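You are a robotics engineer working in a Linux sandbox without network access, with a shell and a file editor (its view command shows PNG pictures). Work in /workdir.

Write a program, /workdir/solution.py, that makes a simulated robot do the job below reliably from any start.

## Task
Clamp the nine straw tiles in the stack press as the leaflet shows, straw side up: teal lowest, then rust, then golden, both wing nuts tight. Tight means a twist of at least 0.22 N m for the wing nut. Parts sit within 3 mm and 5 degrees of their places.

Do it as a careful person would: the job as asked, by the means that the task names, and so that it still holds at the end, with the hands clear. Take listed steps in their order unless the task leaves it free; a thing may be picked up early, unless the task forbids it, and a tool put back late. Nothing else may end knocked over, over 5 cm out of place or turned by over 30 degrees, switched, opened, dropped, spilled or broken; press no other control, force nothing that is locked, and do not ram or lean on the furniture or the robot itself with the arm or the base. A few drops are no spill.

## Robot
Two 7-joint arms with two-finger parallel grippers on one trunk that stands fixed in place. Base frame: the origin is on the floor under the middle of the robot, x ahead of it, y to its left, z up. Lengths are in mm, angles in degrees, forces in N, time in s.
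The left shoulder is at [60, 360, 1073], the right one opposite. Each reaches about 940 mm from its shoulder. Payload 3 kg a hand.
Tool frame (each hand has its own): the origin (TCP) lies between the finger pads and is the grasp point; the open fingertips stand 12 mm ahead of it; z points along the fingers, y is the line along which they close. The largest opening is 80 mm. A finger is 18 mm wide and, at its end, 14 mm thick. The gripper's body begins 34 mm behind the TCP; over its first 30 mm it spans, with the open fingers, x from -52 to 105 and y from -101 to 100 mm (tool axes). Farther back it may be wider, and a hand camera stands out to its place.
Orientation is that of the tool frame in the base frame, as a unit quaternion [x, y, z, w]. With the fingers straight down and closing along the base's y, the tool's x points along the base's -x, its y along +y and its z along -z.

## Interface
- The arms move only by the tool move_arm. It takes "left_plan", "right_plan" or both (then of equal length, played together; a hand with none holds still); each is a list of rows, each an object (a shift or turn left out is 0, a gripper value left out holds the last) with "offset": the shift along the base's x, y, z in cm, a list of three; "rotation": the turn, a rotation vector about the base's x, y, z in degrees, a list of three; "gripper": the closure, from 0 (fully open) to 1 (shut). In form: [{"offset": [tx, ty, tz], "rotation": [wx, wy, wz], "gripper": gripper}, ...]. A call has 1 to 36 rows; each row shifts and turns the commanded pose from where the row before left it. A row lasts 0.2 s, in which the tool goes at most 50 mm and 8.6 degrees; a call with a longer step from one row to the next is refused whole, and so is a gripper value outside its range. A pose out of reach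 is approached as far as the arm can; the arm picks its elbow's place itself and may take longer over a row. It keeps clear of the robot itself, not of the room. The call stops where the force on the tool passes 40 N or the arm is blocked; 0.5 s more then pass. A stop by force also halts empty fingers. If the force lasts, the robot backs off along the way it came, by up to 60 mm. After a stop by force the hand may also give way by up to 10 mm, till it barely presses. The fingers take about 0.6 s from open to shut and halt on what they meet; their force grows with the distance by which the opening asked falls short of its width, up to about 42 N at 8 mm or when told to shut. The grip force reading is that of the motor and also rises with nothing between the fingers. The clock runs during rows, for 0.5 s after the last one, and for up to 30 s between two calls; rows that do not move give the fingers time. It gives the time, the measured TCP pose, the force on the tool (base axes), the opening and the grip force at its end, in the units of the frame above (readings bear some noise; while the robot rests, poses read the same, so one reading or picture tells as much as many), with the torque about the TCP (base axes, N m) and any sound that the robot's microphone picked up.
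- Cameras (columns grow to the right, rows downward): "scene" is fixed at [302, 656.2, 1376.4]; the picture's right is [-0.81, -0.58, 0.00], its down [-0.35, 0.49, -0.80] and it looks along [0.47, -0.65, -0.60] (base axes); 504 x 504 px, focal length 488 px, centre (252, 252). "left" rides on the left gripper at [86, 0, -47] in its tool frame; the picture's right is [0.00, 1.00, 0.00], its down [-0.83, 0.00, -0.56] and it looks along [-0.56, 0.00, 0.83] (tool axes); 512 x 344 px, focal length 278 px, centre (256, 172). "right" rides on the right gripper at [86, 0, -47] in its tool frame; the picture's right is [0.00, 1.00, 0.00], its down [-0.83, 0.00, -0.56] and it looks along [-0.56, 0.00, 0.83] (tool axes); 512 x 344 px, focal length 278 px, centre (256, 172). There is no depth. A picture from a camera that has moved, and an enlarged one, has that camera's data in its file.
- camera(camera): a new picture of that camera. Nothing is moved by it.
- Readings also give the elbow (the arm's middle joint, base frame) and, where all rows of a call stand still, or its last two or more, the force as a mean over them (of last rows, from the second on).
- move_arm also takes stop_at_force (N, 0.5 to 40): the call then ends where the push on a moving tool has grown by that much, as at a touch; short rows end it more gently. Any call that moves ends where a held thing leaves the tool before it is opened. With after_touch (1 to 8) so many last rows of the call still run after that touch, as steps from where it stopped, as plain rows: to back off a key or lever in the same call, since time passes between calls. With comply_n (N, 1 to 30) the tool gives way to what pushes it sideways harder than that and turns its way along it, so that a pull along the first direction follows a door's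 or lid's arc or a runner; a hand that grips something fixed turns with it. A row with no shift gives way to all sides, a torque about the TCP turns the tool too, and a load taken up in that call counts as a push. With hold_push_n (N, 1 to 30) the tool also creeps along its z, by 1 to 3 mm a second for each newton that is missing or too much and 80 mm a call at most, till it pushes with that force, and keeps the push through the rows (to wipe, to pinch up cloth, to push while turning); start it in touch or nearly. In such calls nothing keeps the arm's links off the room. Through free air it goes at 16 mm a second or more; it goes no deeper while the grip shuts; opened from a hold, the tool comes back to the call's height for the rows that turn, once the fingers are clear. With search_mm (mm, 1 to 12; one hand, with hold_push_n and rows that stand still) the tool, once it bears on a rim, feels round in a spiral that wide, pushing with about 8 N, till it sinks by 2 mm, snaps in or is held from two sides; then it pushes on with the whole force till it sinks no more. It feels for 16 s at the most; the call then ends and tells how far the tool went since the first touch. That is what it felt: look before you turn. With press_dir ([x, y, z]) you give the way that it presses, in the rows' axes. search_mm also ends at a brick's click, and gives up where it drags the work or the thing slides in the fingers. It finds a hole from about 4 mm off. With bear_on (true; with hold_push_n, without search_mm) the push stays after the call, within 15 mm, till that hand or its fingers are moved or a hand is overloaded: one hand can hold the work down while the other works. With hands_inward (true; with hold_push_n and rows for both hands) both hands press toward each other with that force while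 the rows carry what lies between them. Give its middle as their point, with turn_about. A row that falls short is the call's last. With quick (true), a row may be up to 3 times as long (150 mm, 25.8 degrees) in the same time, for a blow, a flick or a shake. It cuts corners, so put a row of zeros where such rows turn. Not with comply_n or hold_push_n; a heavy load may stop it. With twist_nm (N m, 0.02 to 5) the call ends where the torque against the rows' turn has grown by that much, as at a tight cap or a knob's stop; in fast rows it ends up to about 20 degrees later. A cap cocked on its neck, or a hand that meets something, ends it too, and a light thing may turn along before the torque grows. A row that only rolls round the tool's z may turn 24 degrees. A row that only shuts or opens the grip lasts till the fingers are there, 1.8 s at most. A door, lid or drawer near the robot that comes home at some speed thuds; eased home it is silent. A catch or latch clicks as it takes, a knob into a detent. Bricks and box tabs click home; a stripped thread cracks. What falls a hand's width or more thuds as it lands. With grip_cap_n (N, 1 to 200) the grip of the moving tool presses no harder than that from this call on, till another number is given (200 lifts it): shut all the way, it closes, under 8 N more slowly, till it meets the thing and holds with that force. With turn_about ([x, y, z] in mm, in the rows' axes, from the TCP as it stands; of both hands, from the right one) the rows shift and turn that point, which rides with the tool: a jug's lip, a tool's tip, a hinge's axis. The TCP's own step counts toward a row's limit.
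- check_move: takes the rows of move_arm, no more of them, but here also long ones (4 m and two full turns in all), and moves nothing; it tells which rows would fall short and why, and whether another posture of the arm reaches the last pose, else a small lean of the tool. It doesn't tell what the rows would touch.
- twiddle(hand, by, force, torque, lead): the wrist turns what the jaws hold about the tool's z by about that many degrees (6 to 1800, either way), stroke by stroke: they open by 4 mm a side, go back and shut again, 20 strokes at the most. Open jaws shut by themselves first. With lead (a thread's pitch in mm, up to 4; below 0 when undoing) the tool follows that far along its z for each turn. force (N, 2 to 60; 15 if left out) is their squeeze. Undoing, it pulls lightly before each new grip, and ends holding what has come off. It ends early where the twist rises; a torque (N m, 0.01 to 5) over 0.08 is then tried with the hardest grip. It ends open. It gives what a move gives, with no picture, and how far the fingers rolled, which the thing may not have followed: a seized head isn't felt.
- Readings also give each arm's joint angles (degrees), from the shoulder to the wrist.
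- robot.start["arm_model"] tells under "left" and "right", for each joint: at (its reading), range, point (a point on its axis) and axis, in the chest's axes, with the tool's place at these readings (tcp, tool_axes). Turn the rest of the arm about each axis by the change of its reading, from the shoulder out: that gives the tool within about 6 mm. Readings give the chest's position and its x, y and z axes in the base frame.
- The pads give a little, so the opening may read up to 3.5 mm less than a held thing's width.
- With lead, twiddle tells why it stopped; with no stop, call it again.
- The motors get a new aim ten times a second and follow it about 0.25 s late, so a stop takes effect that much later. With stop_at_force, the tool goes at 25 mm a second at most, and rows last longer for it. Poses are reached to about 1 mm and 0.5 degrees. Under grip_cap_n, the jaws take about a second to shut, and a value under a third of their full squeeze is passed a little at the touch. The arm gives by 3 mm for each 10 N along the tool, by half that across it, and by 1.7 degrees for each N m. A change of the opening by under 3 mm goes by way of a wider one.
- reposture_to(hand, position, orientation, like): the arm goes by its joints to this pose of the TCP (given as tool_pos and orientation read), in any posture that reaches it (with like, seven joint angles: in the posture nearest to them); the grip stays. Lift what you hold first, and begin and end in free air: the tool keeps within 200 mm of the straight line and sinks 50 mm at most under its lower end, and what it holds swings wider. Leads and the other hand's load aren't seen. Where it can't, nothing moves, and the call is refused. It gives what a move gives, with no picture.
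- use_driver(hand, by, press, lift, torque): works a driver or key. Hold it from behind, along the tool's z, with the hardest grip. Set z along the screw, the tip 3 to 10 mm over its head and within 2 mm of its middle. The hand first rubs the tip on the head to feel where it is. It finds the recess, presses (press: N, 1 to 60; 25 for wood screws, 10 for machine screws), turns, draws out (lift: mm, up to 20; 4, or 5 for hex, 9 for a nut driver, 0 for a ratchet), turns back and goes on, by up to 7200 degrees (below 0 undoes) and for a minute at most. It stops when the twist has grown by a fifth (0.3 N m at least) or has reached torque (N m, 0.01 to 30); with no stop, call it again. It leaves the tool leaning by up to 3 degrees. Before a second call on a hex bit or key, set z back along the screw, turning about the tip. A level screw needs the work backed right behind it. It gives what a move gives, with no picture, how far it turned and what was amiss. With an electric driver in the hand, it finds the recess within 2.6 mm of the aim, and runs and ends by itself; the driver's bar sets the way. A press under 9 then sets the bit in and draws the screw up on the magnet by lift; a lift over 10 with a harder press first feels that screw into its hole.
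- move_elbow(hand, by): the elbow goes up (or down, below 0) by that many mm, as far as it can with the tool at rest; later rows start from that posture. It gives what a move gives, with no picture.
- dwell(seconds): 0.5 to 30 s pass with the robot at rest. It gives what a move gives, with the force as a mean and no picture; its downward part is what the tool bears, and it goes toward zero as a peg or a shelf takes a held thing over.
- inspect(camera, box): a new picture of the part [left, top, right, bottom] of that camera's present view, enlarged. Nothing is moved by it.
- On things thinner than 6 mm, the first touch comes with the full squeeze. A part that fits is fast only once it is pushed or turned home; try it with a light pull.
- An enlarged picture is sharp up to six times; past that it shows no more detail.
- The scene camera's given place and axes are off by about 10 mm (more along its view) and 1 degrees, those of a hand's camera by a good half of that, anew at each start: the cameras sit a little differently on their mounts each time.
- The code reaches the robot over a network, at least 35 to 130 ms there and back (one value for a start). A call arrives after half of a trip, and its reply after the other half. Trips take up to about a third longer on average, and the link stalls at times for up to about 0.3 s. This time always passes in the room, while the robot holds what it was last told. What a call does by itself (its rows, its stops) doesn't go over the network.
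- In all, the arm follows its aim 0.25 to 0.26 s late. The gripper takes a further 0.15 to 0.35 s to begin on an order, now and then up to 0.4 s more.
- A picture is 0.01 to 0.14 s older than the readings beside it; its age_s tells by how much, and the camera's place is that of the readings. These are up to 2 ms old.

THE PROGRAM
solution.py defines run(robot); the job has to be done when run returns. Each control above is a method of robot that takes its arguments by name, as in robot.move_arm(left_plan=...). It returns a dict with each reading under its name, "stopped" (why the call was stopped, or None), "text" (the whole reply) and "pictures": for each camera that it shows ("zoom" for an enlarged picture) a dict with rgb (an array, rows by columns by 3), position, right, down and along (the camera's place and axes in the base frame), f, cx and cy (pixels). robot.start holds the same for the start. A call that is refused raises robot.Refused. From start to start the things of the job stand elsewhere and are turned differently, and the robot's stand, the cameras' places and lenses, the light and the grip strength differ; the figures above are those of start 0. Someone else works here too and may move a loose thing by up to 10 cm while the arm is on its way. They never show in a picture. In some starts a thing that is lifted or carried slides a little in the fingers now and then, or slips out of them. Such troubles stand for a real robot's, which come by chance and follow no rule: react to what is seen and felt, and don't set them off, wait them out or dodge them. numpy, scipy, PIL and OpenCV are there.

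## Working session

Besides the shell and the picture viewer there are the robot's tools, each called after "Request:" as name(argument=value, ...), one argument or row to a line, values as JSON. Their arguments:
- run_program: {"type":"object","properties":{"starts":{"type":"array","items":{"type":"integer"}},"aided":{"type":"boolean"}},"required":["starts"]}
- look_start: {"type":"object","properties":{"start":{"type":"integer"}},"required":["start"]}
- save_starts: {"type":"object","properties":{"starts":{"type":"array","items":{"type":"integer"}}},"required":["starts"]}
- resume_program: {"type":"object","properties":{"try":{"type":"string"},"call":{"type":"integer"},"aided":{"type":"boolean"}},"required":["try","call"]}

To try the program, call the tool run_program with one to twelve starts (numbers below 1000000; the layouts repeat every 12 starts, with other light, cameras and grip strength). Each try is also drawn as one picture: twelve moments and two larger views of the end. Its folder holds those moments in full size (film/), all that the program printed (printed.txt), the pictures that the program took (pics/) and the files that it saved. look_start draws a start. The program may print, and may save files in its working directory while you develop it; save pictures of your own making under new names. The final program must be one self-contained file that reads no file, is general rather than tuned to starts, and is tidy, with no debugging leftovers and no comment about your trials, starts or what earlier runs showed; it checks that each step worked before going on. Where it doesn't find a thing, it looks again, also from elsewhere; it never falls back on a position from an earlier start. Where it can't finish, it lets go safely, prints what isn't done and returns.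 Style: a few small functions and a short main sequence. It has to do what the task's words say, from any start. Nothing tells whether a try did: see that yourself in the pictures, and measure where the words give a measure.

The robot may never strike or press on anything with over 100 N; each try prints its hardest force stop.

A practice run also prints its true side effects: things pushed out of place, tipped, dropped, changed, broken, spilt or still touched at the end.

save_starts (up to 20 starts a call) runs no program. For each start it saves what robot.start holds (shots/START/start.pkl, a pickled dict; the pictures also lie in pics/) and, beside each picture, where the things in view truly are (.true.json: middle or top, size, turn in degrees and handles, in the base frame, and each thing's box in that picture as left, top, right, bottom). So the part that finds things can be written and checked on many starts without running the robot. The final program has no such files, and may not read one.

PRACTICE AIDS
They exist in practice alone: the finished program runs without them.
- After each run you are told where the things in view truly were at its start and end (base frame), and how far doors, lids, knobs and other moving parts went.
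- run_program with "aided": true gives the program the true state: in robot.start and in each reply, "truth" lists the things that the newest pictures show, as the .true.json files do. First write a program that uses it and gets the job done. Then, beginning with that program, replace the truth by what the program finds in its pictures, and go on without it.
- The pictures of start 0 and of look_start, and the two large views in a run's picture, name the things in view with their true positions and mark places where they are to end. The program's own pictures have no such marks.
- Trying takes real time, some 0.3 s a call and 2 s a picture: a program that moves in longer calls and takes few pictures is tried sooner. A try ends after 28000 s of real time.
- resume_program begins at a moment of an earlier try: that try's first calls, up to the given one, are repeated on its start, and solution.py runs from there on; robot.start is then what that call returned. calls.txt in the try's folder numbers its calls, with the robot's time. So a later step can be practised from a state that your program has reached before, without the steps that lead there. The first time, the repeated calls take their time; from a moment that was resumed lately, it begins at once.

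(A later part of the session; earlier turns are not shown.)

Request:
run_program(
  starts=[0,1,2,3,4,5,6,7,8,9,10,11],
)

```text
start 0: the program ran to its end; ended at 723 s after 354 calls; force stops 0; side effects: none; picture: runs/011_start0/film.png
truly, at the start (base frame, mm): iron press base middle [776.0, -7.0, 795.0], turned -92.0 degrees; teal straw tile middle [756.0, -310.0, 745.0], turned -94.0 degrees; teal straw tile middle [618.0, -102.0, 745.0], turned -59.0 degrees; teal straw tile middle [880.0, -401.0, 745.0], turned -113.0 degrees; beaded caul middle [589.0, 235.0, 747.0], turned -92.0 degrees; rust straw tile middle [663.0, -387.0, 745.0], turned -67.0 degrees; rust straw tile middle [662.0, -229.0, 745.0], turned -114.0 degrees; rust straw tile middle [875.0, -321.0, 745.0], turned -51.0 degrees; beaded caul middle [731.0, 317.0, 747.0], turned -97.0 degrees; golden straw tile middle [846.0, -239.0, 745.0], turned -94.0 degrees; golden straw tile middle [748.0, -222.0, 745.0], turned -117.0 degrees; golden straw tile middle [749.0, -404.0, 745.0], turned -103.0 degrees; dark pressure bar middle [833.0, 302.0, 749.0], turned -91.0 degrees; thick washer middle [609.0, 70.0, 744.0], turned -81.0 degrees; thick washer middle [655.0, 54.0, 744.0], turned -91.0 degrees; wing nut middle [627.0, 3.0, 751.0], turned -104.0 degrees
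truly, at the end (base frame, mm): iron press base middle [776.0, -7.0, 795.0], turned -92.0 degrees; teal straw tile middle [777.0, -8.0, 767.0], turned -92.0 degrees; teal straw tile middle [779.0, 53.0, 767.0], turned -2.0 degrees; teal straw tile middle [774.0, -68.0, 767.0], turned 178.0 degrees; beaded caul middle [776.0, -7.0, 779.0], turned -92.0 degrees; rust straw tile middle [776.0, -8.0, 789.0], turned -2.0 degrees; rust straw tile middle [778.0, 52.0, 789.0], turned -92.0 degrees; rust straw tile middle [773.0, -68.0, 789.0], turned -3.0 degrees; beaded caul middle [777.0, -8.0, 801.0], turned -93.0 degrees; golden straw tile middle [846.0, -239.0, 745.0], turned -94.0 degrees; golden straw tile middle [659.0, -148.0, 745.0], turned -92.0 degrees; golden straw tile middle [749.0, -404.0, 745.0], turned -103.0 degrees; dark pressure bar middle [833.0, 302.0, 749.0], turned -91.0 degrees; thick washer middle [609.0, 70.0, 744.0], turned -81.0 degrees; thick washer middle [655.0, 54.0, 744.0], turned -91.0 degrees; wing nut middle [627.0, 3.0, 751.0], turned -104.0 degrees
 257.2 slide 4.3 [ 0.9  0.2  1.2  0.2  0.  -0. ]
 267.4 placed rust tile [-2.3  0.5  0.1  0.   0.3  0.7] 0.89
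 379.4 short caul 14.1 [ 0.2 -0.2 -0.1]
 382.3 slide 8.0 [ 0.9 -0.1  5.7  0.  -5.1 -0. ]
 426.9 TROUBLE the right hand did not get where it should (None) [array([768.5, -65.6, 880.9])]
 481.7 TROUBLE the left hand did not get where it should (None) [array([729.9, -89.2, 885. ])]
 552.2 TROUBLE the left hand did not get where it should (None) [array([727.9, -92. , 886. ])]
 620.5 TROUBLE the left hand did not get where it should (None) [array([730.1, -90.6, 884.1])]
 691.1 TROUBLE the left hand did not get where it should (None) [array([730.5, -90.3, 883.9])]
 723.2 GAVE UP the golden tile is not in its place

start 1: the program ran to its end; ended at 690 s after 322 calls; force stops 0; side effects: none; picture: runs/011_start1/film.png
truly, at the start (base frame, mm): iron press base middle [773.0, -3.0, 795.0], turned -83.0 degrees; teal straw tile middle [761.0, -302.0, 745.0], turned -77.0 degrees; teal straw tile middle [618.0, -214.0, 745.0], turned -95.0 degrees; teal straw tile middle [900.0, -414.0, 745.0], turned -87.0 degrees; beaded caul middle [651.0, 263.0, 747.0], turned -86.0 degrees; rust straw tile middle [654.0, -428.0, 745.0], turned -87.0 degrees; rust straw tile middle [712.0, -196.0, 745.0], turned -94.0 degrees; rust straw tile middle [835.0, -324.0, 745.0], turned -87.0 degrees; beaded caul middle [747.0, 291.0, 747.0], turned -83.0 degrees; golden straw tile middle [791.0, -204.0, 745.0], turned -78.0 degrees; golden straw tile middle [634.0, -317.0, 745.0], turned -112.0 degrees; golden straw tile middle [755.0, -401.0, 745.0], turned -93.0 degrees; dark pressure bar middle [895.0, 284.0, 749.0], turned -76.0 degrees; thick washer middle [593.0, 58.0, 744.0], turned -97.0 degrees; thick washer middle [676.0, -45.0, 744.0], turned -84.0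 degrees; wing nut middle [629.0, -16.0, 751.0], turned -79.0 degrees
truly, at the end (base frame, mm): iron press base middle [773.0, -3.0, 795.0], turned -83.0 degrees; teal straw tile middle [773.0, -3.0, 767.0], turned 7.0 degrees; teal straw tile middle [766.0, 57.0, 767.0], turned 7.0 degrees; teal straw tile middle [780.0, -63.0, 767.0], turned 7.0 degrees; beaded caul middle [651.0, 263.0, 747.0], turned -86.0 degrees; rust straw tile middle [777.0, -63.0, 790.0], turned -172.0 degrees; rust straw tile middle [774.0, -2.0, 789.0], turned 7.0 degrees; rust straw tile middle [661.0, 60.0, 745.0], turned 7.0 degrees; beaded caul middle [774.0, -2.0, 779.0], turned -83.0 degrees; golden straw tile middle [791.0, -204.0, 745.0], turned -78.0 degrees; golden straw tile middle [634.0, -317.0, 745.0], turned -112.0 degrees; golden straw tile middle [755.0, -401.0, 745.0], turned -93.0 degrees; dark pressure bar middle [895.0, 284.0, 749.0], turned -76.0 degrees; thick washer middle [593.0, 58.0, 744.0], turned -97.0 degrees; thick washer middle [676.0, -45.0, 744.0], turned -84.0 degrees; wing nut middle [629.0, -16.0, 751.0], turned -79.0 degrees
 130.6 short teal tile 2.1 [-0.2  0.2  2.5]
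 177.5 relay teal tile [ 883.1 -414.5  757.4    2.9   15.    -0. ] [ 750. -300.]
 275.4 short caul 51.0 [ 0.  -1.1  0.3]
 335.5 short rust tile 2.1 [-0.6  0.5  2.8]
 339.3 placed rust tile [ 2.5  0.7  0.  -1.4 -0.6  3.2] 0.68
 386.0 placed rust tile [-1.7 -1.1  0.1 -0.  -0.2  0.4] 0.77
 412.6 TROUBLE the right hand did not get where it should (None) [array([762.4,  39.4, 859.1])]
 471.7 TROUBLE the right hand did not get where it should (None) [array([753.2,  55.1, 859.6])]
 536.8 TROUBLE the right hand did not get where it should (None) [array([752.6,  54.8, 858.7])]
 599.3 TROUBLE the right hand did not get where it should (None) [array([753.6,  54.4, 856.7])]
 662.4 TROUBLE the right hand did not get where it should (None) [array([753.7,  54.8, 858.8])]
 689.4 GAVE UP the rust tile is not in its place

start 2: the program ran to its end; ended at 381 s after 172 calls; force stops 0; side effects: stack rust2 is still touched; picture: runs/011_start2/film.png
truly, at the start (base frame, mm): iron press base middle [770.0, -12.0, 795.0], turned -98.0 degrees; teal straw tile middle [747.0, -290.0, 745.0], turned -95.0 degrees; teal straw tile middle [649.0, -173.0, 745.0], turned -117.0 degrees; teal straw tile middle [929.0, -351.0, 745.0], turned -104.0 degrees; beaded caul middle [619.0, 319.0, 747.0], turned -92.0 degrees; rust straw tile middle [594.0, -359.0, 745.0], turned -104.0 degrees; rust straw tile middle [741.0, -203.0, 745.0], turned -85.0 degrees; rust straw tile middle [823.0, -316.0, 745.0], turned -121.0 degrees; beaded caul middle [727.0, 310.0, 747.0], turned -100.0 degrees; golden straw tile middle [856.0, -211.0, 745.0], turned -98.0 degrees; golden straw tile middle [608.0, -267.0, 745.0], turned -125.0 degrees; golden straw tile middle [859.0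, -424.0, 745.0], turned -96.0 degrees; dark pressure bar middle [837.0, 332.0, 749.0], turned -96.0 degrees; thick washer middle [642.0, 142.0, 744.0], turned -123.0 degrees; thick washer middle [677.0, 83.0, 744.0], turned -100.0 degrees; wing nut middle [631.0, -11.0, 751.0], turned -108.0 degrees
truly, at the end (base frame, mm): iron press base middle [770.0, -12.0, 795.0], turned -98.0 degrees; beaded caul middle [770.0, -12.0, 779.0], turned -98.0 degrees; rust straw tile middle [627.0, 206.0, 758.0], turned -98.0 degrees; beaded caul middle [727.0, 310.0, 747.0], turned -100.0 degrees; golden straw tile middle [859.0, -424.0, 745.0], turned -96.0 degrees; dark pressure bar middle [837.0, 332.0, 749.0], turned -96.0 degrees; thick washer middle [642.0, 142.0, 744.0], turned -123.0 degrees; thick washer middle [677.0, 83.0, 744.0], turned -100.0 degrees; wing nut middle [631.0, -11.0, 751.0], turned -108.0 degrees; wing nut middle [606.0, -88.0, 751.0], turned -104.0 degrees; crank wheel middle [670.0, 560.0, 760.0], turned -90.0 degrees; thumb screw middle [770.0, 550.0, 766.0], turned 180.0 degrees; screw block middle [770.0, 550.0, 752.0], turned -90.0 degrees; stack press leaflet middle [1018.0, 11.0, 873.0], turned -91.0 degrees
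 158.2 relay teal tile [ 923.  -349.9  758.4  165.9  -35.    -0. ] [ 780. -420.]
 336.4 placed rust tile [ 0.6 -2.3  0.1  0.2 -1.7  0.5] 0.74
 369.8 TROUBLE the right hand did not get where it should (None) [array([771.2,  24.3, 870.6])]
 381.2 GAVE UP the right hand did not get where it should (None)

start 3: the program ran to its end; ended at 682 s after 210 calls; force stops 0; side effects: none; picture: runs/011_start3/film.png
truly, at the start (base frame, mm): iron press base middle [778.0, -40.0, 795.0], turned -100.0 degrees; teal straw tile middle [735.0, -310.0, 745.0], turned -87.0 degrees; teal straw tile middle [624.0, -233.0, 745.0], turned -78.0 degrees; teal straw tile middle [884.0, -395.0, 745.0], turned -102.0 degrees; beaded caul middle [625.0, 301.0, 747.0], turned -74.0 degrees; rust straw tile middle [593.0, -389.0, 745.0], turned -74.0 degrees; rust straw tile middle [737.0, -231.0, 745.0], turned -115.0 degrees; rust straw tile middle [883.0, -299.0, 745.0], turned -64.0 degrees; beaded caul middle [736.0, 273.0, 747.0], turned -92.0 degrees; golden straw tile middle [834.0, -225.0, 745.0], turned -96.0 degrees; golden straw tile middle [663.0, -315.0, 745.0], turned -88.0 degrees; golden straw tile middle [741.0, -434.0, 745.0], turned -70.0 degrees; dark pressure bar middle [866.0, 321.0, 749.0], turned -96.0 degrees; thick washer middle [615.0, 115.0, 744.0], turned -91.0 degrees; thick washer middle [629.0, 67.0, 744.0], turned -89.0 degrees; wing nut middle [665.0, -23.0, 751.0], turned -75.0 degrees
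truly, at the end (base frame, mm): iron press base middle [778.0, -40.0, 795.0], turned -100.0 degrees; teal straw tile middle [778.0, -40.0, 767.0], turned 170.0 degrees; teal straw tile middle [788.0, 19.0, 767.0], turned -100.0 degrees; teal straw tile middle [767.0, -99.0, 767.0], turned 169.0 degrees; beaded caul middle [572.0, 306.0, 747.0], turned -73.0 degrees; rust straw tile middle [593.0, -389.0, 745.0], turned -74.0 degrees; rust straw tile middle [737.0, -231.0, 745.0], turned -115.0 degrees; rust straw tile middle [883.0, -299.0, 745.0], turned -64.0 degrees; beaded caul middle [657.0, 382.0, 747.0], turned -90.0 degrees; golden straw tile middle [834.0, -225.0, 745.0], turned -96.0 degrees; golden straw tile middle [663.0, -315.0, 745.0], turned -88.0 degrees; golden straw tile middle [741.0, -434.0, 745.0], turned -70.0 degrees; dark pressure bar middle [866.0, 321.0, 749.0], turned -96.0 degrees; thick washer middle [615.0, 115.0, 744.0], turned -91.0 degrees; thick washer middle [629.0, 67.0, 744.0], turned -89.0 degrees; wing nut middle [665.0, -23.0, 751.0], turned -75.0 degrees
 121.5 placed teal tile [-1.7 -1.2  0.2 -0.   0.   0.4] 0.93
 199.7 drag caul [624.2 301.3]
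 235.5 drag caul [735.1 272.9]
 272.2 drag caul [606.3 302.7]
 306.0 drag caul [719.2 274.3]
 344.1 TROUBLE no caul could be brought within reach [array([ 590.3,  280. , 1079.1])]
 354.6 drag caul [589.2 304.8]
 389.8 drag caul [702.1 275.9]
 423.6 drag caul [691.9 290.6]
 456.3 drag caul [686.2 307.5]
 492.0 TROUBLE no caul could be brought within reach [array([ 590.9,  278.7, 1080.8])]
 502.6 drag caul [684.2 324.3]
 537.0 drag caul [679.8 341.7]
 571.4 drag caul [680.3 358.1]
 603.3 drag caul [665.3 367.2]
 639.1 TROUBLE no caul could be brought within reach [array([ 589.1,  279.4, 1080.8])]
 649.7 drag caul [656.8 382.5]
 649.7 TROUBLE the caul lies where it cannot be gripped [array([ 590.2,  278.6, 1078.8])]
 666.6 drag caul [657.2 382.7]
 666.6 TROUBLE the caul lies where it cannot be gripped [array([ 590.2,  278.9, 1080.5])]
 682.3 GAVE UP the caul is not in its place

start 4: the program ran to its end; ended at 375 s after 172 calls; force stops 1, the hardest at 40 N; side effects: stack rust3 is still touched; picture: runs/011_start4/film.png
truly, at the start (base frame, mm): iron press base middle [794.0, -28.0, 795.0], turned -73.0 degrees; teal straw tile middle [738.0, -324.0, 745.0], turned -86.0 degrees; teal straw tile middle [614.0, -174.0, 745.0], turned -111.0 degrees; teal straw tile middle [832.0, -387.0, 745.0], turned -99.0 degrees; beaded caul middle [639.0, 323.0, 747.0], turned -83.0 degrees; rust straw tile middle [589.0, -288.0, 745.0], turned -83.0 degrees; rust straw tile middle [757.0, -224.0, 745.0], turned -75.0 degrees; rust straw tile middle [817.0, -314.0, 745.0], turned -67.0 degrees; beaded caul middle [783.0, 298.0, 747.0], turned -116.0 degrees; golden straw tile middle [869.0, -217.0, 745.0], turned -107.0 degrees; golden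 straw tile middle [681.0, -256.0, 745.0], turned -98.0 degrees; golden straw tile middle [762.0, -413.0, 745.0], turned -92.0 degrees; dark pressure bar middle [939.0, 297.0, 749.0], turned -76.0 degrees; thick washer middle [659.0, 89.0, 744.0], turned -80.0 degrees; thick washer middle [619.0, 0.0, 744.0], turned -124.0 degrees; wing nut middle [679.0, -40.0, 751.0], turned -81.0 degrees
truly, at the end (base frame, mm): iron press base middle [798.0, -31.0, 795.0], turned -71.0 degrees; teal straw tile middle [779.0, 25.0, 767.0], turned -161.0 degrees; teal straw tile middle [799.0, -32.0, 767.0], turned 109.0 degrees; teal straw tile middle [818.0, -88.0, 767.0], turned -161.0 degrees; beaded caul middle [799.0, -32.0, 779.0], turned -71.0 degrees; rust straw tile middle [589.0, -288.0, 745.0], turned -83.0 degrees; rust straw tile middle [781.0, -242.0, 745.0], turned 19.0 degrees; rust straw tile middle [726.0, -120.0, 788.0], turned 108.0 degrees; beaded caul middle [783.0, 298.0, 747.0], turned -116.0 degrees; golden straw tile middle [869.0, -217.0, 745.0], turned -107.0 degrees; golden straw tile middle [681.0, -256.0, 745.0], turned -98.0 degrees; dark pressure bar middle [939.0, 297.0, 749.0], turned -76.0 degrees; thick washer middle [659.0, 89.0, 744.0], turned -80.0 degrees; thick washer middle [619.0, 0.0, 744.0], turned -124.0 degrees; wing nut middle [679.0, -40.0, 751.0], turned -81.0 degrees; wing nut middle [624.0, -70.0, 751.0], turned -54.0 degrees
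 273.9 TROUBLE the right hand did not get where it should (None) [array([ 813.1, -187.7,  897.2])]
 321.4 TROUBLE the right hand did not get where it should (None) [array([ 792.8, -138.4,  887.6])]
 371.5 TROUBLE the right hand did not get where it should (None) [array([ 780.5, -109.5,  878.4])]
 374.6 GAVE UP the right hand did not get where it should (stopped in row 11 (right hand): the force on the tool passed its limit at 40 N (the readings are from after the stop); the commanded pose is now the measured one)

start 5: the program ran to its end; ended at 609 s after 285 calls; force stops 0; side effects: none; picture: runs/011_start5/film.png
truly, at the start (base frame, mm): iron press base middle [781.0, -14.0, 795.0], turned -98.0 degrees; teal straw tile middle [767.0, -322.0, 745.0], turned -85.0 degrees; teal straw tile middle [597.0, -134.0, 745.0], turned -89.0 degrees; teal straw tile middle [941.0, -378.0, 745.0], turned -100.0 degrees; beaded caul middle [658.0, 316.0, 747.0], turned -82.0 degrees; rust straw tile middle [679.0, -401.0, 745.0], turned -66.0 degrees; rust straw tile middle [734.0, -214.0, 745.0], turned -92.0 degrees; rust straw tile middle [841.0, -352.0, 745.0], turned -98.0 degrees; beaded caul middle [755.0, 270.0, 747.0], turned -93.0 degrees; golden straw tile middle [809.0, -202.0, 745.0], turned -100.0 degrees; golden straw tile middle [646.0, -310.0, 745.0], turned -107.0 degrees; golden straw tile middle [759.0, -437.0, 745.0], turned -86.0 degrees; dark pressure bar middle [839.0, 290.0, 749.0], turned -91.0 degrees; thick washer middle [643.0, 126.0, 744.0], turned -57.0 degrees; thick washer middle [627.0, 68.0, 744.0], turned -118.0 degrees; wing nut middle [676.0, -14.0, 751.0], turned -97.0 degrees
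truly, at the end (base frame, mm): iron press base middle [781.0, -14.0, 795.0], turned -98.0 degrees; teal straw tile middle [781.0, -14.0, 767.0], turned -8.0 degrees; teal straw tile middle [789.0, 44.0, 767.0], turned -98.0 degrees; beaded caul middle [780.0, -15.0, 779.0], turned -98.0 degrees; rust straw tile middle [660.0, -89.0, 745.0], turned -8.0 degrees; rust straw tile middle [691.0, 62.0, 745.0], turned -8.0 degrees; rust straw tile middle [719.0, -210.0, 745.0], turned -8.0 degrees; beaded caul middle [755.0, 270.0, 747.0], turned -93.0 degrees; golden straw tile middle [809.0, -202.0, 745.0], turned -100.0 degrees; golden straw tile middle [646.0, -310.0, 745.0], turned -107.0 degrees; golden straw tile middle [759.0, -437.0, 745.0], turned -86.0 degrees; dark pressure bar middle [839.0, 290.0, 749.0], turned -91.0 degrees; thick washer middle [643.0, 126.0, 744.0], turned -57.0 degrees; thick washer middle [627.0, 68.0, 744.0], turned -118.0 degrees; wing nut middle [676.0, -14.0, 751.0], turned -97.0 degrees; wing nut middle [618.0, -12.0, 751.0], turned -122.0 degrees
 173.6 relay teal tile [ 924.  -375.8  758.4  169.6  -35.     0. ] [ 750. -330.]
 279.1 short caul 37.3 [-0.3  0.  -0.8]
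 335.2 TROUBLE the right hand did not get where it should (None) [array([767. , -77.4, 872.6])]
 400.7 TROUBLE the right hand did not get where it should (None) [array([769.8, -78.2, 871.3])]
 460.3 TROUBLE the right hand did not get where it should (None) [array([766.6, -76.4, 870.5])]
 524.9 TROUBLE the right hand did not get where it should (None) [array([764.4, -73. , 864.5])]
 586.5 TROUBLE the right hand did not get where it should (None) [array([765.5, -73.7, 871.4])]
 608.8 GAVE UP the rust tile is not in its place

start 6: the program ran to its end; ended at 772 s after 371 calls; force stops 0; side effects: none; picture: runs/011_start6/film.png
truly, at the start (base frame, mm): iron press base middle [773.0, -26.0, 795.0], turned -78.0 degrees; teal straw tile middle [757.0, -309.0, 745.0], turned -105.0 degrees; teal straw tile middle [625.0, -189.0, 745.0], turned -109.0 degrees; teal straw tile middle [840.0, -424.0, 745.0], turned -99.0 degrees; beaded caul middle [652.0, 267.0, 747.0], turned -83.0 degrees; rust straw tile middle [654.0, -389.0, 745.0], turned -87.0 degrees; rust straw tile middle [743.0, -227.0, 745.0], turned -73.0 degrees; rust straw tile middle [870.0, -322.0, 745.0], turned -100.0 degrees; beaded caul middle [762.0, 279.0, 747.0], turned -85.0 degrees; golden straw tile middle [828.0, -227.0, 745.0], turned -74.0 degrees; golden straw tile middle [652.0, -303.0, 745.0], turned -105.0 degrees; golden straw tile middle [753.0, -431.0, 745.0], turned -57.0 degrees; dark pressure bar middle [879.0, 322.0, 749.0], turned -88.0 degrees; thick washer middle [668.0, 107.0, 744.0], turned -88.0 degrees; thick washer middle [670.0, 19.0, 744.0], turned -71.0 degrees; wing nut middle [622.0, -2.0, 751.0], turned -70.0 degrees
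truly, at the end (base frame, mm): iron press base middle [773.0, -26.0, 795.0], turned -78.0 degrees; teal straw tile middle [761.0, 33.0, 767.0], turned -78.0 degrees; beaded caul middle [774.0, -25.0, 779.0], turned -78.0 degrees; beaded caul middle [772.0, -26.0, 801.0], turned -78.0 degrees; dark pressure bar middle [774.0, -26.0, 825.0], turned 102.0 degrees; thick washer middle [795.0, -132.0, 838.0], turned 50.0 degrees; thick washer middle [750.0, 81.0, 838.0], turned -145.0 degrees; wing nut middle [622.0, -2.0, 751.0], turned -70.0 degrees; wing nut middle [623.0, -80.0, 751.0], turned -90.0 degrees; stack press leaflet middle [1018.0, -99.0, 873.0], turned -91.0 degrees; crank wheel middle [670.0, 560.0, 760.0], turned -90.0 degrees
 223.6 slide 8.4 [-0.6 -0.3 -4.   0.1  3.9  0. ]
 229.6 short caul 36.2 [-0.5  0.5 -0.7]
 233.6 slide 10.4 [ 0.6 -0.4  5.3  0.  -5.1 -0. ]
 281.9 placed rust tile [-1.8 -1.   0.2 -0.1  0.4  0.3] 0.89
 315.4 placed rust tile [-0.1 -2.8  0.1  0.3  0.1  0.3] 0.84
 343.2 TROUBLE the right hand did not get where it should (None) [array([756.5,  25.3, 855.2])]
 430.5 short caul 15.2 [-0.4  3.3 -0.3]
 440.4 short caul 1.6 [-0.2 -0.5  0.6]
 564.6 drag pressure bar [877.6 321.2]
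 628.2 short pressure bar 33.9 [-0.5 -0.2 -1.6]
 635.7 short pressure bar 34.2 [ 0.   0.4 -0.4]
 641.9 short pressure bar 34.1 [-0.8  0.1 -0.3]
 641.9 TROUBLE the pressure bar does not go down [array([761. ,  29.5, 861.8])]
 720.4 short washer 16.2 [ 0.8 -0.5  0.2]
 727.5 short washer 16.8 [ 0.3  0.4 -0.7]

start 7: the program ran to its end; ended at 426 s after 179 calls; force stops 0; side effects: stack rust3 is still touched; picture: runs/011_start7/film.png
truly, at the start (base frame, mm): iron press base middle [754.0, -15.0, 795.0], turned -95.0 degrees; teal straw tile middle [752.0, -296.0, 745.0], turned -98.0 degrees; teal straw tile middle [673.0, -217.0, 745.0], turned -82.0 degrees; teal straw tile middle [925.0, -363.0, 745.0], turned -113.0 degrees; beaded caul middle [651.0, 301.0, 747.0], turned -84.0 degrees; rust straw tile middle [666.0, -392.0, 745.0], turned -69.0 degrees; rust straw tile middle [746.0, -204.0, 745.0], turned -79.0 degrees; rust straw tile middle [829.0, -348.0, 745.0], turned -108.0 degrees; beaded caul middle [744.0, 343.0, 747.0], turned -92.0 degrees; golden straw tile middle [826.0, -251.0, 745.0], turned -87.0 degrees; golden straw tile middle [593.0, -218.0, 745.0], turned -94.0 degrees; golden straw tile middle [737.0, -390.0, 745.0], turned -89.0 degrees; dark pressure bar middle [909.0, 298.0, 749.0], turned -75.0 degrees; thick washer middle [604.0, 67.0, 744.0], turned -100.0 degrees; thick washer middle [652.0, 26.0, 744.0], turned -84.0 degrees; wing nut middle [638.0, -40.0, 751.0], turned -99.0 degrees
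truly, at the end (base frame, mm): iron press base middle [754.0, -15.0, 795.0], turned -95.0 degrees; teal straw tile middle [760.0, 45.0, 767.0], turned -95.0 degrees; beaded caul middle [755.0, -16.0, 779.0], turned -95.0 degrees; rust straw tile middle [667.0, 116.0, 788.0], turned -126.0 degrees; beaded caul middle [744.0, 343.0, 747.0], turned -92.0 degrees; golden straw tile middle [826.0, -251.0, 745.0], turned -87.0 degrees; golden straw tile middle [593.0, -218.0, 745.0], turned -94.0 degrees; dark pressure bar middle [909.0, 298.0, 749.0], turned -75.0 degrees; thick washer middle [604.0, 67.0, 744.0], turned -100.0 degrees; thick washer middle [652.0, 26.0, 744.0], turned -84.0 degrees; wing nut middle [638.0, -40.0, 751.0], turned -99.0 degrees; wing nut middle [597.0, -100.0, 751.0], turned -69.0 degrees; stack press leaflet middle [1025.0, -81.0, 873.0], turned -104.0 degrees; thumb screw middle [770.0, 550.0, 766.0], turned 180.0 degrees; screw block middle [770.0, 550.0, 752.0], turned -90.0 degrees
 164.4 drag teal tile [ 925.8 -362.6]
 276.2 slide 4.4 [ 0.3 -0.5  1.6 -0.  -0.9  0.3]
 362.6 slide 5.2 [ 0.9 -0.5  2.   0.  -4.3  0.1]
 378.0 short rust tile 2.9 [ 0.5 -1.6  3.7]
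 394.1 short rust tile 2.8 [ 0.7 -1.3  3.7]
 415.2 short rust tile 3.1 [-0.4 -1.6  4. ]
 415.2 TROUBLE the rust tile does not go down [array([755.8, -17.6, 801.8])]
 425.9 GAVE UP the right hand did not get where it should (None)

start 8: the program ran to its end; ended at 638 s after 295 calls; force stops 1, the hardest at 50 N; side effects: stack golden1 is still touched; stack caul2 is still touched; picture: runs/011_start8/film.png
truly, at the start (base frame, mm): iron press base middle [776.0, -37.0, 795.0], turned -101.0 degrees; teal straw tile middle [738.0, -313.0, 745.0], turned -90.0 degrees; teal straw tile middle [610.0, -206.0, 745.0], turned -92.0 degrees; teal straw tile middle [927.0, -352.0, 745.0], turned -47.0 degrees; beaded caul middle [615.0, 319.0, 747.0], turned -82.0 degrees; rust straw tile middle [587.0, -401.0, 745.0], turned -93.0 degrees; rust straw tile middle [752.0, -220.0, 745.0], turned -93.0 degrees; rust straw tile middle [909.0, -232.0, 745.0], turned -68.0 degrees; beaded caul middle [722.0, 335.0, 747.0], turned -95.0 degrees; golden straw tile middle [831.0, -228.0, 745.0], turned -76.0 degrees; golden straw tile middle [621.0, -326.0, 745.0], turned -76.0 degrees; golden straw tile middle [795.0, -427.0, 745.0], turned -56.0 degrees; dark pressure bar middle [843.0, 263.0, 749.0], turned -90.0 degrees; thick washer middle [690.0, 144.0, 744.0], turned -64.0 degrees; thick washer middle [650.0, -63.0, 744.0], turned -106.0 degrees; wing nut middle [620.0, 24.0, 751.0], turned -106.0 degrees
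truly, at the end (base frame, mm): iron press base middle [776.0, -37.0, 795.0], turned -101.0 degrees; teal straw tile middle [776.0, -38.0, 767.0], turned -101.0 degrees; teal straw tile middle [788.0, 21.0, 767.0], turned -101.0 degrees; beaded caul middle [776.0, -38.0, 779.0], turned -101.0 degrees; beaded caul middle [777.0, -37.0, 801.0], turned -101.0 degrees; golden straw tile middle [694.0, 32.0, 760.0], turned -102.0 degrees; golden straw tile middle [776.0, -36.0, 811.0], turned 169.0 degrees; golden straw tile middle [765.0, -95.0, 811.0], turned 169.0 degrees; dark pressure bar middle [843.0, 263.0, 749.0], turned -90.0 degrees; thick washer middle [690.0, 144.0, 744.0], turned -64.0 degrees; thick washer middle [650.0, -63.0, 744.0], turned -106.0 degrees; wing nut middle [620.0, 24.0, 751.0], turned -106.0 degrees; wing nut middle [599.0, -68.0, 751.0], turned -73.0 degrees; stack press leaflet middle [996.0, 51.0, 873.0], turned -92.0 degrees; crank wheel middle [670.0, 560.0, 760.0], turned -90.0 degrees
 156.9 drag teal tile [ 928.3 -351.5]
 190.3 relay teal tile [ 899.4 -338.2  758.4  133.   -35.     0. ] [ 780. -330.]
 245.9 relay caul [608.5 378.5 753.4 -82.3   0.   -0. ] [600. 270.]
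 304.9 slide 6.9 [-0.3 -0.4 -4.6 -0.1  3.7  0.1]
 355.5 short rust tile -1.6 [2.  1.6 3.8]
 359.4 placed rust tile [-1.8 -0.4 -0.1  0.2  0.4  0.3] 0.93
 397.6 placed rust tile [-1.4 -2.2  0.   0.1  0.5  0.1] 0.7
 397.6 relay rust tile [ 904.9 -233.5  758.5  202.4  -30.    -0. ] [ 780. -300.]
 497.4 short caul 30.3 [-0.7 -0.4 -1.1]
 507.6 short caul 1.8 [ 0.1 -0.2  0.9]
 539.9 slide 5.8 [ 1.3  0.2 -2.6 -0.   2.2  0. ]
 628.4 TROUBLE the right hand did not get where it should (None) [array([786.9, -24. , 858.1])]
 637.8 GAVE UP the right hand did not get where it should (None)

start 9: the program ran to its end; ended at 632 s after 287 calls; force stops 0; side effects: none; picture: runs/011_start9/film.png
truly, at the start (base frame, mm): iron press base middle [776.0, -17.0, 795.0], turned -97.0 degrees; teal straw tile middle [762.0, -311.0, 745.0], turned -93.0 degrees; teal straw tile middle [611.0, -186.0, 745.0], turned -70.0 degrees; teal straw tile middle [909.0, -321.0, 745.0], turned -63.0 degrees; beaded caul middle [674.0, 269.0, 747.0], turned -91.0 degrees; rust straw tile middle [617.0, -406.0, 745.0], turned -125.0 degrees; rust straw tile middle [732.0, -215.0, 745.0], turned -115.0 degrees; rust straw tile middle [834.0, -321.0, 745.0], turned -90.0 degrees; beaded caul middle [752.0, 320.0, 747.0], turned -90.0 degrees; golden straw tile middle [890.0, -186.0, 745.0], turned -118.0 degrees; golden straw tile middle [677.0, -311.0, 745.0], turned -90.0 degrees; golden straw tile middle [798.0, -428.0, 745.0], turned -59.0 degrees; dark pressure bar middle [856.0, 325.0, 749.0], turned -102.0 degrees; thick washer middle [601.0, 42.0, 744.0], turned -58.0 degrees; thick washer middle [657.0, 81.0, 744.0], turned -116.0 degrees; wing nut middle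 [649.0, -28.0, 751.0], turned -110.0 degrees
truly, at the end (base frame, mm): iron press base middle [776.0, -17.0, 795.0], turned -97.0 degrees; teal straw tile middle [776.0, -18.0, 767.0], turned -7.0 degrees; teal straw tile middle [784.0, 43.0, 767.0], turned -7.0 degrees; teal straw tile middle [769.0, -77.0, 767.0], turned 83.0 degrees; beaded caul middle [777.0, -17.0, 779.0], turned 83.0 degrees; rust straw tile middle [630.0, -180.0, 745.0], turned -98.0 degrees; rust straw tile middle [732.0, -215.0, 745.0], turned -115.0 degrees; rust straw tile middle [834.0, -321.0, 745.0], turned -90.0 degrees; beaded caul middle [752.0, 320.0, 747.0], turned -90.0 degrees; golden straw tile middle [890.0, -186.0, 745.0], turned -118.0 degrees; golden straw tile middle [677.0, -311.0, 745.0], turned -90.0 degrees; golden straw tile middle [798.0, -428.0, 745.0], turned -59.0 degrees; dark pressure bar middle [856.0, 325.0, 749.0], turned -102.0 degrees; thick washer middle [601.0, 42.0, 744.0], turned -58.0 degrees; thick washer middle [657.0, 81.0, 744.0], turned -116.0 degrees; wing nut middle [649.0, -28.0, 751.0], turned -110.0 degrees
 109.9 slide 7.2 [ 0.4 -0.4  2.4  0.1 -3.2 -0.1]
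 160.4 relay teal tile [ 905.6 -323.2  758.    26.6   25.    -0. ] [ 720. -390.]
 184.8 TROUBLE the right hand did not get where it should (stopped in row 11 (right hand): the arm was blocked (forearm on something outside); the commanded pose is now the measured one) [array([ 738.4, -379.6,  811.6])]
 193.1 relay teal tile [ 791.5 -355.9  755.4   42.5   -0.    -0. ] [ 720. -390.]
 334.7 TROUBLE the right hand did not get where it should (None) [array([763.7, -75.1, 863.5])]
 393.9 TROUBLE the left hand did not get where it should (None) [array([734.9, -88.5, 875.6])]
 463.4 TROUBLE the left hand did not get where it should (None) [array([735.4, -88. , 875.6])]
 532.5 TROUBLE the left hand did not get where it should (None) [array([735.5, -90. , 875.6])]
 600.4 TROUBLE the left hand did not get where it should (None) [array([735.5, -88.5, 876.6])]
 632.1 GAVE UP the rust tile is not in its place

start 10: the program ran to its end; ended at 173 s after 70 calls; force stops 0; side effects: stack teal2 is still touched; picture: runs/011_start10/film.png
truly, at the start (base frame, mm): iron press base middle [769.0, 15.0, 795.0], turned -87.0 degrees; teal straw tile middle [768.0, -310.0, 745.0], turned -92.0 degrees; teal straw tile middle [665.0, -165.0, 745.0], turned -93.0 degrees; teal straw tile middle [908.0, -370.0, 745.0], turned -122.0 degrees; beaded caul middle [601.0, 269.0, 747.0], turned -94.0 degrees; rust straw tile middle [633.0, -387.0, 745.0], turned -100.0 degrees; rust straw tile middle [737.0, -173.0, 745.0], turned -86.0 degrees; rust straw tile middle [833.0, -301.0, 745.0], turned -87.0 degrees; beaded caul middle [719.0, 312.0, 747.0], turned -98.0 degrees; golden straw tile middle [851.0, -196.0, 745.0], turned -91.0 degrees; golden straw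 tile middle [595.0, -223.0, 745.0], turned -97.0 degrees; golden straw tile middle [722.0, -384.0, 745.0], turned -64.0 degrees; dark pressure bar middle [835.0, 318.0, 749.0], turned -91.0 degrees; thick washer middle [662.0, 95.0, 744.0], turned -117.0 degrees; thick washer middle [632.0, 33.0, 744.0], turned -93.0 degrees; wing nut middle [654.0, -50.0, 751.0], turned -89.0 degrees
truly, at the end (base frame, mm): iron press base middle [769.0, 15.0, 795.0], turned -87.0 degrees; teal straw tile middle [768.0, -310.0, 745.0], turned -92.0 degrees; teal straw tile middle [696.0, -195.0, 847.0], turned -139.0 degrees; teal straw tile middle [908.0, -370.0, 745.0], turned -122.0 degrees; beaded caul middle [601.0, 269.0, 747.0], turned -94.0 degrees; rust straw tile middle [633.0, -387.0, 745.0], turned -100.0 degrees; rust straw tile middle [737.0, -173.0, 745.0], turned -86.0 degrees; rust straw tile middle [833.0, -301.0, 745.0], turned -87.0 degrees; beaded caul middle [719.0, 312.0, 747.0], turned -98.0 degrees; golden straw tile middle [851.0, -196.0, 745.0], turned -91.0 degrees; golden straw tile middle [595.0, -223.0, 745.0], turned -97.0 degrees; golden straw tile middle [722.0, -384.0, 745.0], turned -64.0 degrees; dark pressure bar middle [835.0, 318.0, 749.0], turned -91.0 degrees; thick washer middle [662.0, 95.0, 744.0], turned -117.0 degrees; thick washer middle [632.0, 33.0, 744.0], turned -93.0 degrees; wing nut middle [654.0, -50.0, 751.0], turned -89.0 degrees
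 117.6 slide 6.1 [ 2.4  0.8  1.2 -0.1 -3.7 -0. ]
 129.3 short teal tile 2.7 [-0.3 -0.6  4. ]
 145.5 short teal tile 3.2 [-0.4 -0.8  3.2]
 160.4 short teal tile 3.1 [ 0.1 -1.1  3.3]
 160.4 TROUBLE the teal tile does not go down [array([765.2,  83.5, 778.7])]
 172.8 GAVE UP the left hand did not get where it should (None)

start 11: the program ran to its end; ended at 527 s after 263 calls; force stops 1, the hardest at 40 N; side effects: stack rust3 is still touched; picture: runs/011_start11/film.png
truly, at the start (base frame, mm): iron press base middle [769.0, 4.0, 795.0], turned -82.0 degrees; teal straw tile middle [761.0, -324.0, 745.0], turned -89.0 degrees; teal straw tile middle [665.0, -232.0, 745.0], turned -115.0 degrees; teal straw tile middle [910.0, -281.0, 745.0], turned -83.0 degrees; beaded caul middle [609.0, 313.0, 747.0], turned -88.0 degrees; rust straw tile middle [644.0, -420.0, 745.0], turned -76.0 degrees; rust straw tile middle [750.0, -239.0, 745.0], turned -63.0 degrees; rust straw tile middle [923.0, -199.0, 745.0], turned -54.0 degrees; beaded caul middle [740.0, 327.0, 747.0], turned -83.0 degrees; golden straw tile middle [834.0, -228.0, 745.0], turned -105.0 degrees; golden straw tile middle [624.0, -335.0, 745.0], turned -85.0 degrees; golden straw tile middle [838.0, -427.0, 745.0], turned -69.0 degrees; dark pressure bar middle [831.0, 345.0, 749.0], turned -88.0 degrees; thick washer middle [670.0, 122.0, 744.0], turned -71.0 degrees; thick washer middle [631.0, -52.0, 744.0], turned -98.0 degrees; wing nut middle [621.0, 2.0, 751.0], turned -91.0 degrees
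truly, at the end (base frame, mm): iron press base middle [769.0, 4.0, 795.0], turned -82.0 degrees; beaded caul middle [609.0, 313.0, 747.0], turned -88.0 degrees; rust straw tile middle [778.0, -55.0, 789.0], turned -172.0 degrees; rust straw tile middle [769.0, 4.0, 789.0], turned -171.0 degrees; rust straw tile middle [743.0, 71.0, 855.0], turned -139.0 degrees; beaded caul middle [770.0, 4.0, 779.0], turned -82.0 degrees; golden straw tile middle [624.0, -335.0, 745.0], turned -85.0 degrees; dark pressure bar middle [831.0, 345.0, 749.0], turned -88.0 degrees; thick washer middle [670.0, 122.0, 744.0], turned -71.0 degrees; thick washer middle [631.0, -52.0, 744.0], turned -98.0 degrees; wing nut middle [621.0, 2.0, 751.0], turned -91.0 degrees; wing nut middle [593.0, -78.0, 751.0], turned -90.0 degrees; stack press leaflet middle [1011.0, 117.0, 873.0], turned -97.0 degrees; crank wheel middle [670.0, 560.0, 760.0], turned -90.0 degrees
 150.6 slide 5.5 [ 0.7 -0.6 -1.9  0.  -4.5  0.1]
 160.5 relay teal tile [ 906.  -280.7  758.1    7.    25.     0. ] [ 780. -330.]
 235.2 TROUBLE the caul is not where it was [array([732.7, 387.6, 797.2])]
 272.6 slide 4.5 [-0.3  0.4 -3.9 -0.   3.3  0.1]
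 281.3 short caul 34.9 [ 0.5  0.3 -1.4]
 285.7 slide 7.0 [-0.1  0.3  5.9 -0.  -5.2  0. ]
 337.8 short rust tile 2.9 [-0.3  0.8  3.5]
 353.9 short rust tile 4.9 [ 0.3  0.2 -0.6]
 413.2 drag rust tile [ 924.4 -197.5]
 428.2 TROUBLE the right hand did not get where it should (stopped in row 14 (right hand): the force on the tool passed its limit at 40 N (the readings are from after the stop); the commanded pose is now the measured one) [array([810.3, -59.9, 817.1])]
 436.3 drag rust tile [ 925.3 -198.4]
 470.5 relay rust tile [ 890.2 -213.5  758.2   35.6   25.     0. ] [ 750. -210.]
 521.0 TROUBLE the right hand did not get where it should (None) [array([754.7,  51.4, 858.9])]
 527.4 GAVE UP the right hand did not get where it should (None)
```

```bash
cd /workdir
grep -n -B7 "TROUBLE" runs/011_start0/dev.txt | head -24 | cut -c1-190; ls runs/011_start0 | grep -v fit | tr '\n' ' '; sed -n 1,3p runs/011_start0/calls.txt | cut -c1-300
```

```text
238- 422.1 r put.go 31  [772.2 -67.3 899.5 -87.9  25.    0.1] w 46.8 F [ 0.2 -0.3 -0.3] M [0.01, 0.01, 0.0] 
239- 422.9 r put.go 3  [771.6 -65.7 896.4 -88.4  24.9  -0.1] w 46.8 F [-0.5 -0.4  0. ] M [0.01, -0.01, 0.02] 
240- 423.7 r put.go 3  [770.4 -65.6 892.  -88.9  25.    0.1] w 46.8 F [-0.1 -0.2 -1.3] M [-0.03, -0.03, -0.04] 
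241- 424.5 r put.go 3  [769.4 -65.8 889.2 -89.4  25.    0.1] w 46.8 F [-0.5 -0.2 -0.3] M [-0.02, -0.01, -0.01] 
242- 425.3 r put.go 3  [769.7 -65.7 886.  -89.3  25.    0.2] w 46.8 F [ 0.1 -0.5  0.4] M [-0.01, -0.02, 0.01] 
243- 426.1 r put.go 3  [768.9 -65.5 883.9 -89.9  25.1   0.1] w 46.8 F [ 0.2 -0.6  0.2] M [-0.03, 0.0, -0.06] 
244- 426.9 r put.go 3  [768.5 -65.6 880.9 -90.4  24.9  -0. ] w 46.8 F [-0.5  0.2 -0.1] M [0.01, 0.03, 0.02] 
245: 426.9 TROUBLE the right hand did not get where it should (None) [array([768.5, -65.6, 880.9])]
--
266- 476.6 l put.go 22  [724.6 -99.8 890.5  50.6   5.2   0. ] w 46.8 F [ 0.1  0.  -0.1] M [0.04, 0.02, 0.01] 
267- 477.4 l put.go 7  [725.9 -98.5 890.1  51.7   5.1   0. ] w 46.8 F [ 0.2 -0.6 -0.6] M [-0.05, -0.03, -0.01] 
268- 478.4 l put.go 7  [726.3 -96.6 889.7  53.2   5.1   0.3] w 46.8 F [-0.4  0.2 -0.5] M [0.0, -0.02, -0.02] 
269- 479.2 l put.go 7  [727.5 -94.5 888.5  54.7   5.1   0.2] w 46.8 F [-0.6  0.2 -0.1] M [0.01, 0.02, 0.0] 
270- 480.1 l put.go 7  [728.1 -92.6 887.3  55.9   5.1   0.1] w 46.8 F [0.3 1.  0.5] M [-0.02, 0.02, 0.01] 
271- 480.9 l put.go 6  [729.5 -90.6 886.2  57.4   5.1   0.2] w 46.8 F [0.1 0.5 0.2] M [0.0, -0.01, 0.0] 
272- 481.7 l put.go 6  [729.9 -89.2 885.   58.9   5.2   0.2] w 46.8 F [-0.4 -0.1  1.1] M [-0.01, 0.02, 0.0] 
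273: 481.7 TROUBLE the left hand did not get where it should (None) [array([729.9, -89.2, 885. ])]
--
302- 546.4 l put.go 22  [ 723.9 -100.4  890.6   49.9    4.7    0.2] w 46.4 F [ 0.4 -0.2  0. ] M [-0.02, 0.05, -0.02] 
303- 547.6 l put.go 7  [725.1 -98.8 889.9  51.4   4.7   0.2] w 46.4 F [-0.5  0.1 -0.2] M [0.04, -0.05, 0.0] 
304- 548.6 l put.go 7  [725.9 -96.8 889.   52.4   4.7   0.3] w 46.4 F [ 0.5 -0.2 -0.7] M [-0.03, -0.02, -0.02] 
305- 549.5 l put.go 7  [727.1 -95.4 888.8  53.9   4.7   0.3] w 46.4 F [-0.1  0.5  0.3] M [-0.01, 0.06, 0.01] 
306- 550.6 l put.go 7  [727.6 -94.1 887.3  54.8   4.8   0.2] w 46.4 F [-0.2 -0.2  0. ] M [0.02, -0.01, -0.03] 
307- 551.4 l put.go 7  [727.8 -93.2 885.9  55.8   4.8   0.3] w 46.4 F [ 0.4 -1.2  0.6] M [0.0, -0.03, 0.01] 
calls.txt dev.txt film film.png pics printed.txt solution.py state_22_-60.pkl state_22_0.pkl state_22_60.pkl state_32_0.pkl state_44_-60.pkl state_44_0.pkl state_44_60.pkl state_54_0.pkl state_66_60.pkl 1 1.4 s move_arm
2 3.1 s move_arm
3 4.3 s move_arm
```

```bash
cd /workdir && sed -n 228,238p runs/011_start0/dev.txt | cut -c1-170; grep -n -E "^[0-9]+ (41[0-9]|42[0-3])\." runs/011_start0/calls.txt | tr '\n' ';'; python3 - <<'E'
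import pickle
s=pickle.load(open('/workdir/shots/0/start.pkl','rb'))
m=s['arm_model']['right']
print(m['range'], m['at'])
print([k for k in s])
E
for i in 1 2 4 5 8 9 10; do echo == $i; grep -m1 -B3 "TROUBLE the .* did not get" runs/011_start$i/dev.txt | cut -c1-110 | head -3;  grep -B40 -m1 "TROUBLE the .* did not get" runs/011_start$i/dev.txt | grep carry | tail -1; done
```

```text
 399.7 r set_width. 4  [ 400.7 -359.2  957.7    0.2    0.1   -0.1] w 57.5 F [-0.1  0.  -0. ] M [0.03, 0.03, -0.01] 
 404.1 l park.travel 18  [401.  359.  961.2  -0.1  -0.1   0.1] w 65.9 F [-0.9  0.3 -0. ] M [-0.02, 0.01, 0.03] 
 407.3 r take.go 13  [ 745.7 -227.7  802.9   62.8   24.9   -0.1] w 57.5 F [1.  0.6 0.2] M [-0.02, -0.01, 0.01] 
 407.3   fit 36 look_closely.refit change [1.06, 0.69, -0.26, 0.01, -0.0, 0.06] share 0.92 at [ 748.1 -220.8  739.9    0.    -0.    62.9]
 408.7 r take.settle 3  [ 746.4 -224.9  771.3   62.8   25.     0.1] w 57.5 F [ 0.2  0.4 -0.2] M [-0.01, -0.02, 0.0] 
 410.3 r take.move 5 {'stop_at_force': 5} [ 745.9 -224.3  759.9   62.8   25.     0.1] w 57.5 F [-0.1  0.1 -0.2] M [-0.01, -0.02, 0.01] 
 411.5 r take.settle 3  [ 745.9 -224.3  757.7   62.8   25.     0.1] w 57.5 F [ 0.3 -0.1  0.3] M [-0.04, 0.01, 0.0] 
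 412.7 r take.settle 3  [ 745.5 -225.7  758.9   62.8   25.     0.1] w 57.5 F [ 0.2  0.1 -0. ] M [0.02, 0.03, -0.01] 
 414.5 r set_width. 4  [ 745.5 -225.7  758.8   62.8   25.     0.1] w 46.7 F [-0.1  0.  -0.1] M [-0.01, 0.0, 0.03] 
 416.2 r take.move 6  [ 745.8 -225.6  802.9   62.9   25.     0. ] w 46.7 F [-0.2 -0.1 -0.1] M [-0.01, 0.03, -0.02] 
 422.1 r put.go 31  [772.2 -67.3 899.5 -87.9  25.    0.1] w 46.8 F [ 0.2 -0.3 -0.3] M [0.01, 0.01, 0.0] 
194:194 410.3 s move_arm;195:195 411.5 s move_arm;196:196 412.7 s move_arm;197:197 414.5 s move_arm;198:198 416.2 s move_arm;199:199 422.1 s move_arm;200:200 422.9 s move_arm;201:201 423.7 s move_arm;[[-164.0, 164.0], [-99.0, 99.0], [-164.0, 164.0], [6.0, 174.0], [-164.0, 164.0], [-33.0, 179.0], [-209.0, 119.0]] [3.87, -13.01, 4.51, 143.25, 1.33, 49.74, 7.43]
['stopped', 'text', 'clock', 'left_tool_pos', 'left_orientation', 'left_ft_force', 'left_moment', 'left_width', 'left_finger_force', 'left_joint angles', 'left_elbow', 'right_tool_pos', 'right_orientation', 'right_ft_force', 'right_moment', 'right_width', 'right_finger_force', 'right_joint angles', 'right_elbow', 'chest position', 'chest axes', 'pictures', 'arm_model']
== 1
 410.8 r put.go 3  [764.7  36.3 862.3 -79.1   0.1  -0.2] w 46.8 F [ 0.7 -0.3  0.7] M [-0.01, -0.04, 0.0] 
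 411.8 r put.go 3  [763.   37.7 861.  -79.6  -0.2  -0.1] w 46.8 F [-0.3 -0.3 -1.5] M [0.03, 0.03, 0.0] 
 412.6 r put.go 3  [762.4  39.4 859.1 -80.   -0.1  -0.2] w 46.8 F [ 0.  -1.2 -0.3] M [0.0, 0.04, -0.01] 
 386.0 carry rust tile right 13 [ 836.4 -323.2  755.6    3.3    0.     0. ] [780.3 -61.8 797.9  97.1   0.   -0. ]
== 2
 368.3 r put.go 5  [772.1  22.4 872.6 -83.4  -0.1  -0.3] w 47.4 F [ 0.3 -0.2 -0.4] M [0.03, 0.02, 0.0] 
 369.1 r put.go 4  [771.6  23.3 870.6 -84.4  -0.1  -0.3] w 47.4 F [ 1.2  1.  -0.7] M [-0.01, -0.01, 0.0] 
 369.8 r put.go 4  [771.2  24.3 870.6 -84.9  -0.1  -0.2] w 47.4 F [-0.4  0.  -0.1] M [0.0, -0.01, 0.03] 
 336.4 carry rust tile right 13 [ 742.2 -203.1  755.3   95.3    0.     0. ] [761.5 -73.1 797.8  82.1  -0.1  -0. ]
== 4
 272.4 r put.go 12  [ 814.5 -188.9  897.5  121.1   24.6   -0.1] w 47.0 F [-0.3  0.3 -0.5] M [-0.03, -0.02, 0.0
 273.1 r put.go 12  [ 814.3 -188.4  897.2  121.6   24.6   -0. ] w 47.0 F [-0.1 -0.4  0. ] M [0.02, -0.02, -0.0
 273.9 r put.go 12  [ 813.1 -187.7  897.2  122.1   24.6   -0.2] w 47.0 F [-0.4 -0.1 -0.6] M [-0.02, -0.01, 0.0
 241.6 carry rust tile right 20 [ 799.3 -320.7  758.1   22.9   25.     0. ] [758.3  18.4 799.8  19.   24.9   0. ]
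== 5
 333.2 r put.go 3  [768.2 -78.2 878.5 -95.   24.9  -0.2] w 46.7 F [ 0.3 -0.2  0. ] M [0.0, 0.02, -0.02] 
 334.4 r put.go 3  [767.4 -77.8 875.2 -95.5  25.   -0.4] w 46.7 F [-1.2 -0.2  0.4] M [0.01, -0.05, 0.01] 
 335.2 r put.go 3  [767.  -77.4 872.6 -95.4  25.   -0.2] w 46.7 F [ 0.5 -0.8  0.6] M [0.02, 0.01, 0.01] 
 300.9 carry rust tile right 14 [ 673.7 -403.6  758.4   24.4   25.     0. ] [789.   39.  800.3  81.9  25.   -0. ]
== 8
 626.5 r put.go 8  [791.3 -35.3 854.8 -56.4   0.1   1.8] w 47.0 F [-0.4  0.8  0.7] M [0.03, 0.03, 0.02] 
 627.4 r put.go 8  [789.4 -30.7 856.3 -60.2   0.2   1.9] w 47.0 F [-0.1  0.5 -0.7] M [0.01, 0.01, -0.01] 
 628.4 r put.go 8  [786.9 -24.  858.1 -67.   -0.    1.8] w 47.0 F [-0.3  0.6  0.2] M [-0.01, 0.01, 0.01] 
 592.4 carry golden tile right 31 [ 831.6 -227.8  755.9  104.5   -0.     0. ] [763.4 -96.6 820.4  79.   -0.1   3. ]
== 9
 179.4 r set_width. 4  [ 904.9 -322.9  758.7   27.7   25.     0.3] w 47.1 F [-0.  -0.1  0.2] M [0.02, -0.01, -
 181.2 r take.move 6  [ 904.5 -322.9  804.    27.7   25.     0.3] w 47.1 F [-0.1 -0.  -0. ] M [0.0, 0.02, 0.02
 184.8 r set_down.go 16  [ 738.4 -379.6  811.6   77.9   24.9    0.4] w 0.0 F [-1.  -0.6 -0.1] M [0.03, 0.01, -
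 125.2 carry teal tile right 23 [ 777.2 -311.9  756.    -2.8    5.    -0. ] [778.3  -2.6 778.9  82.6   5.   -0. ]
== 10
```

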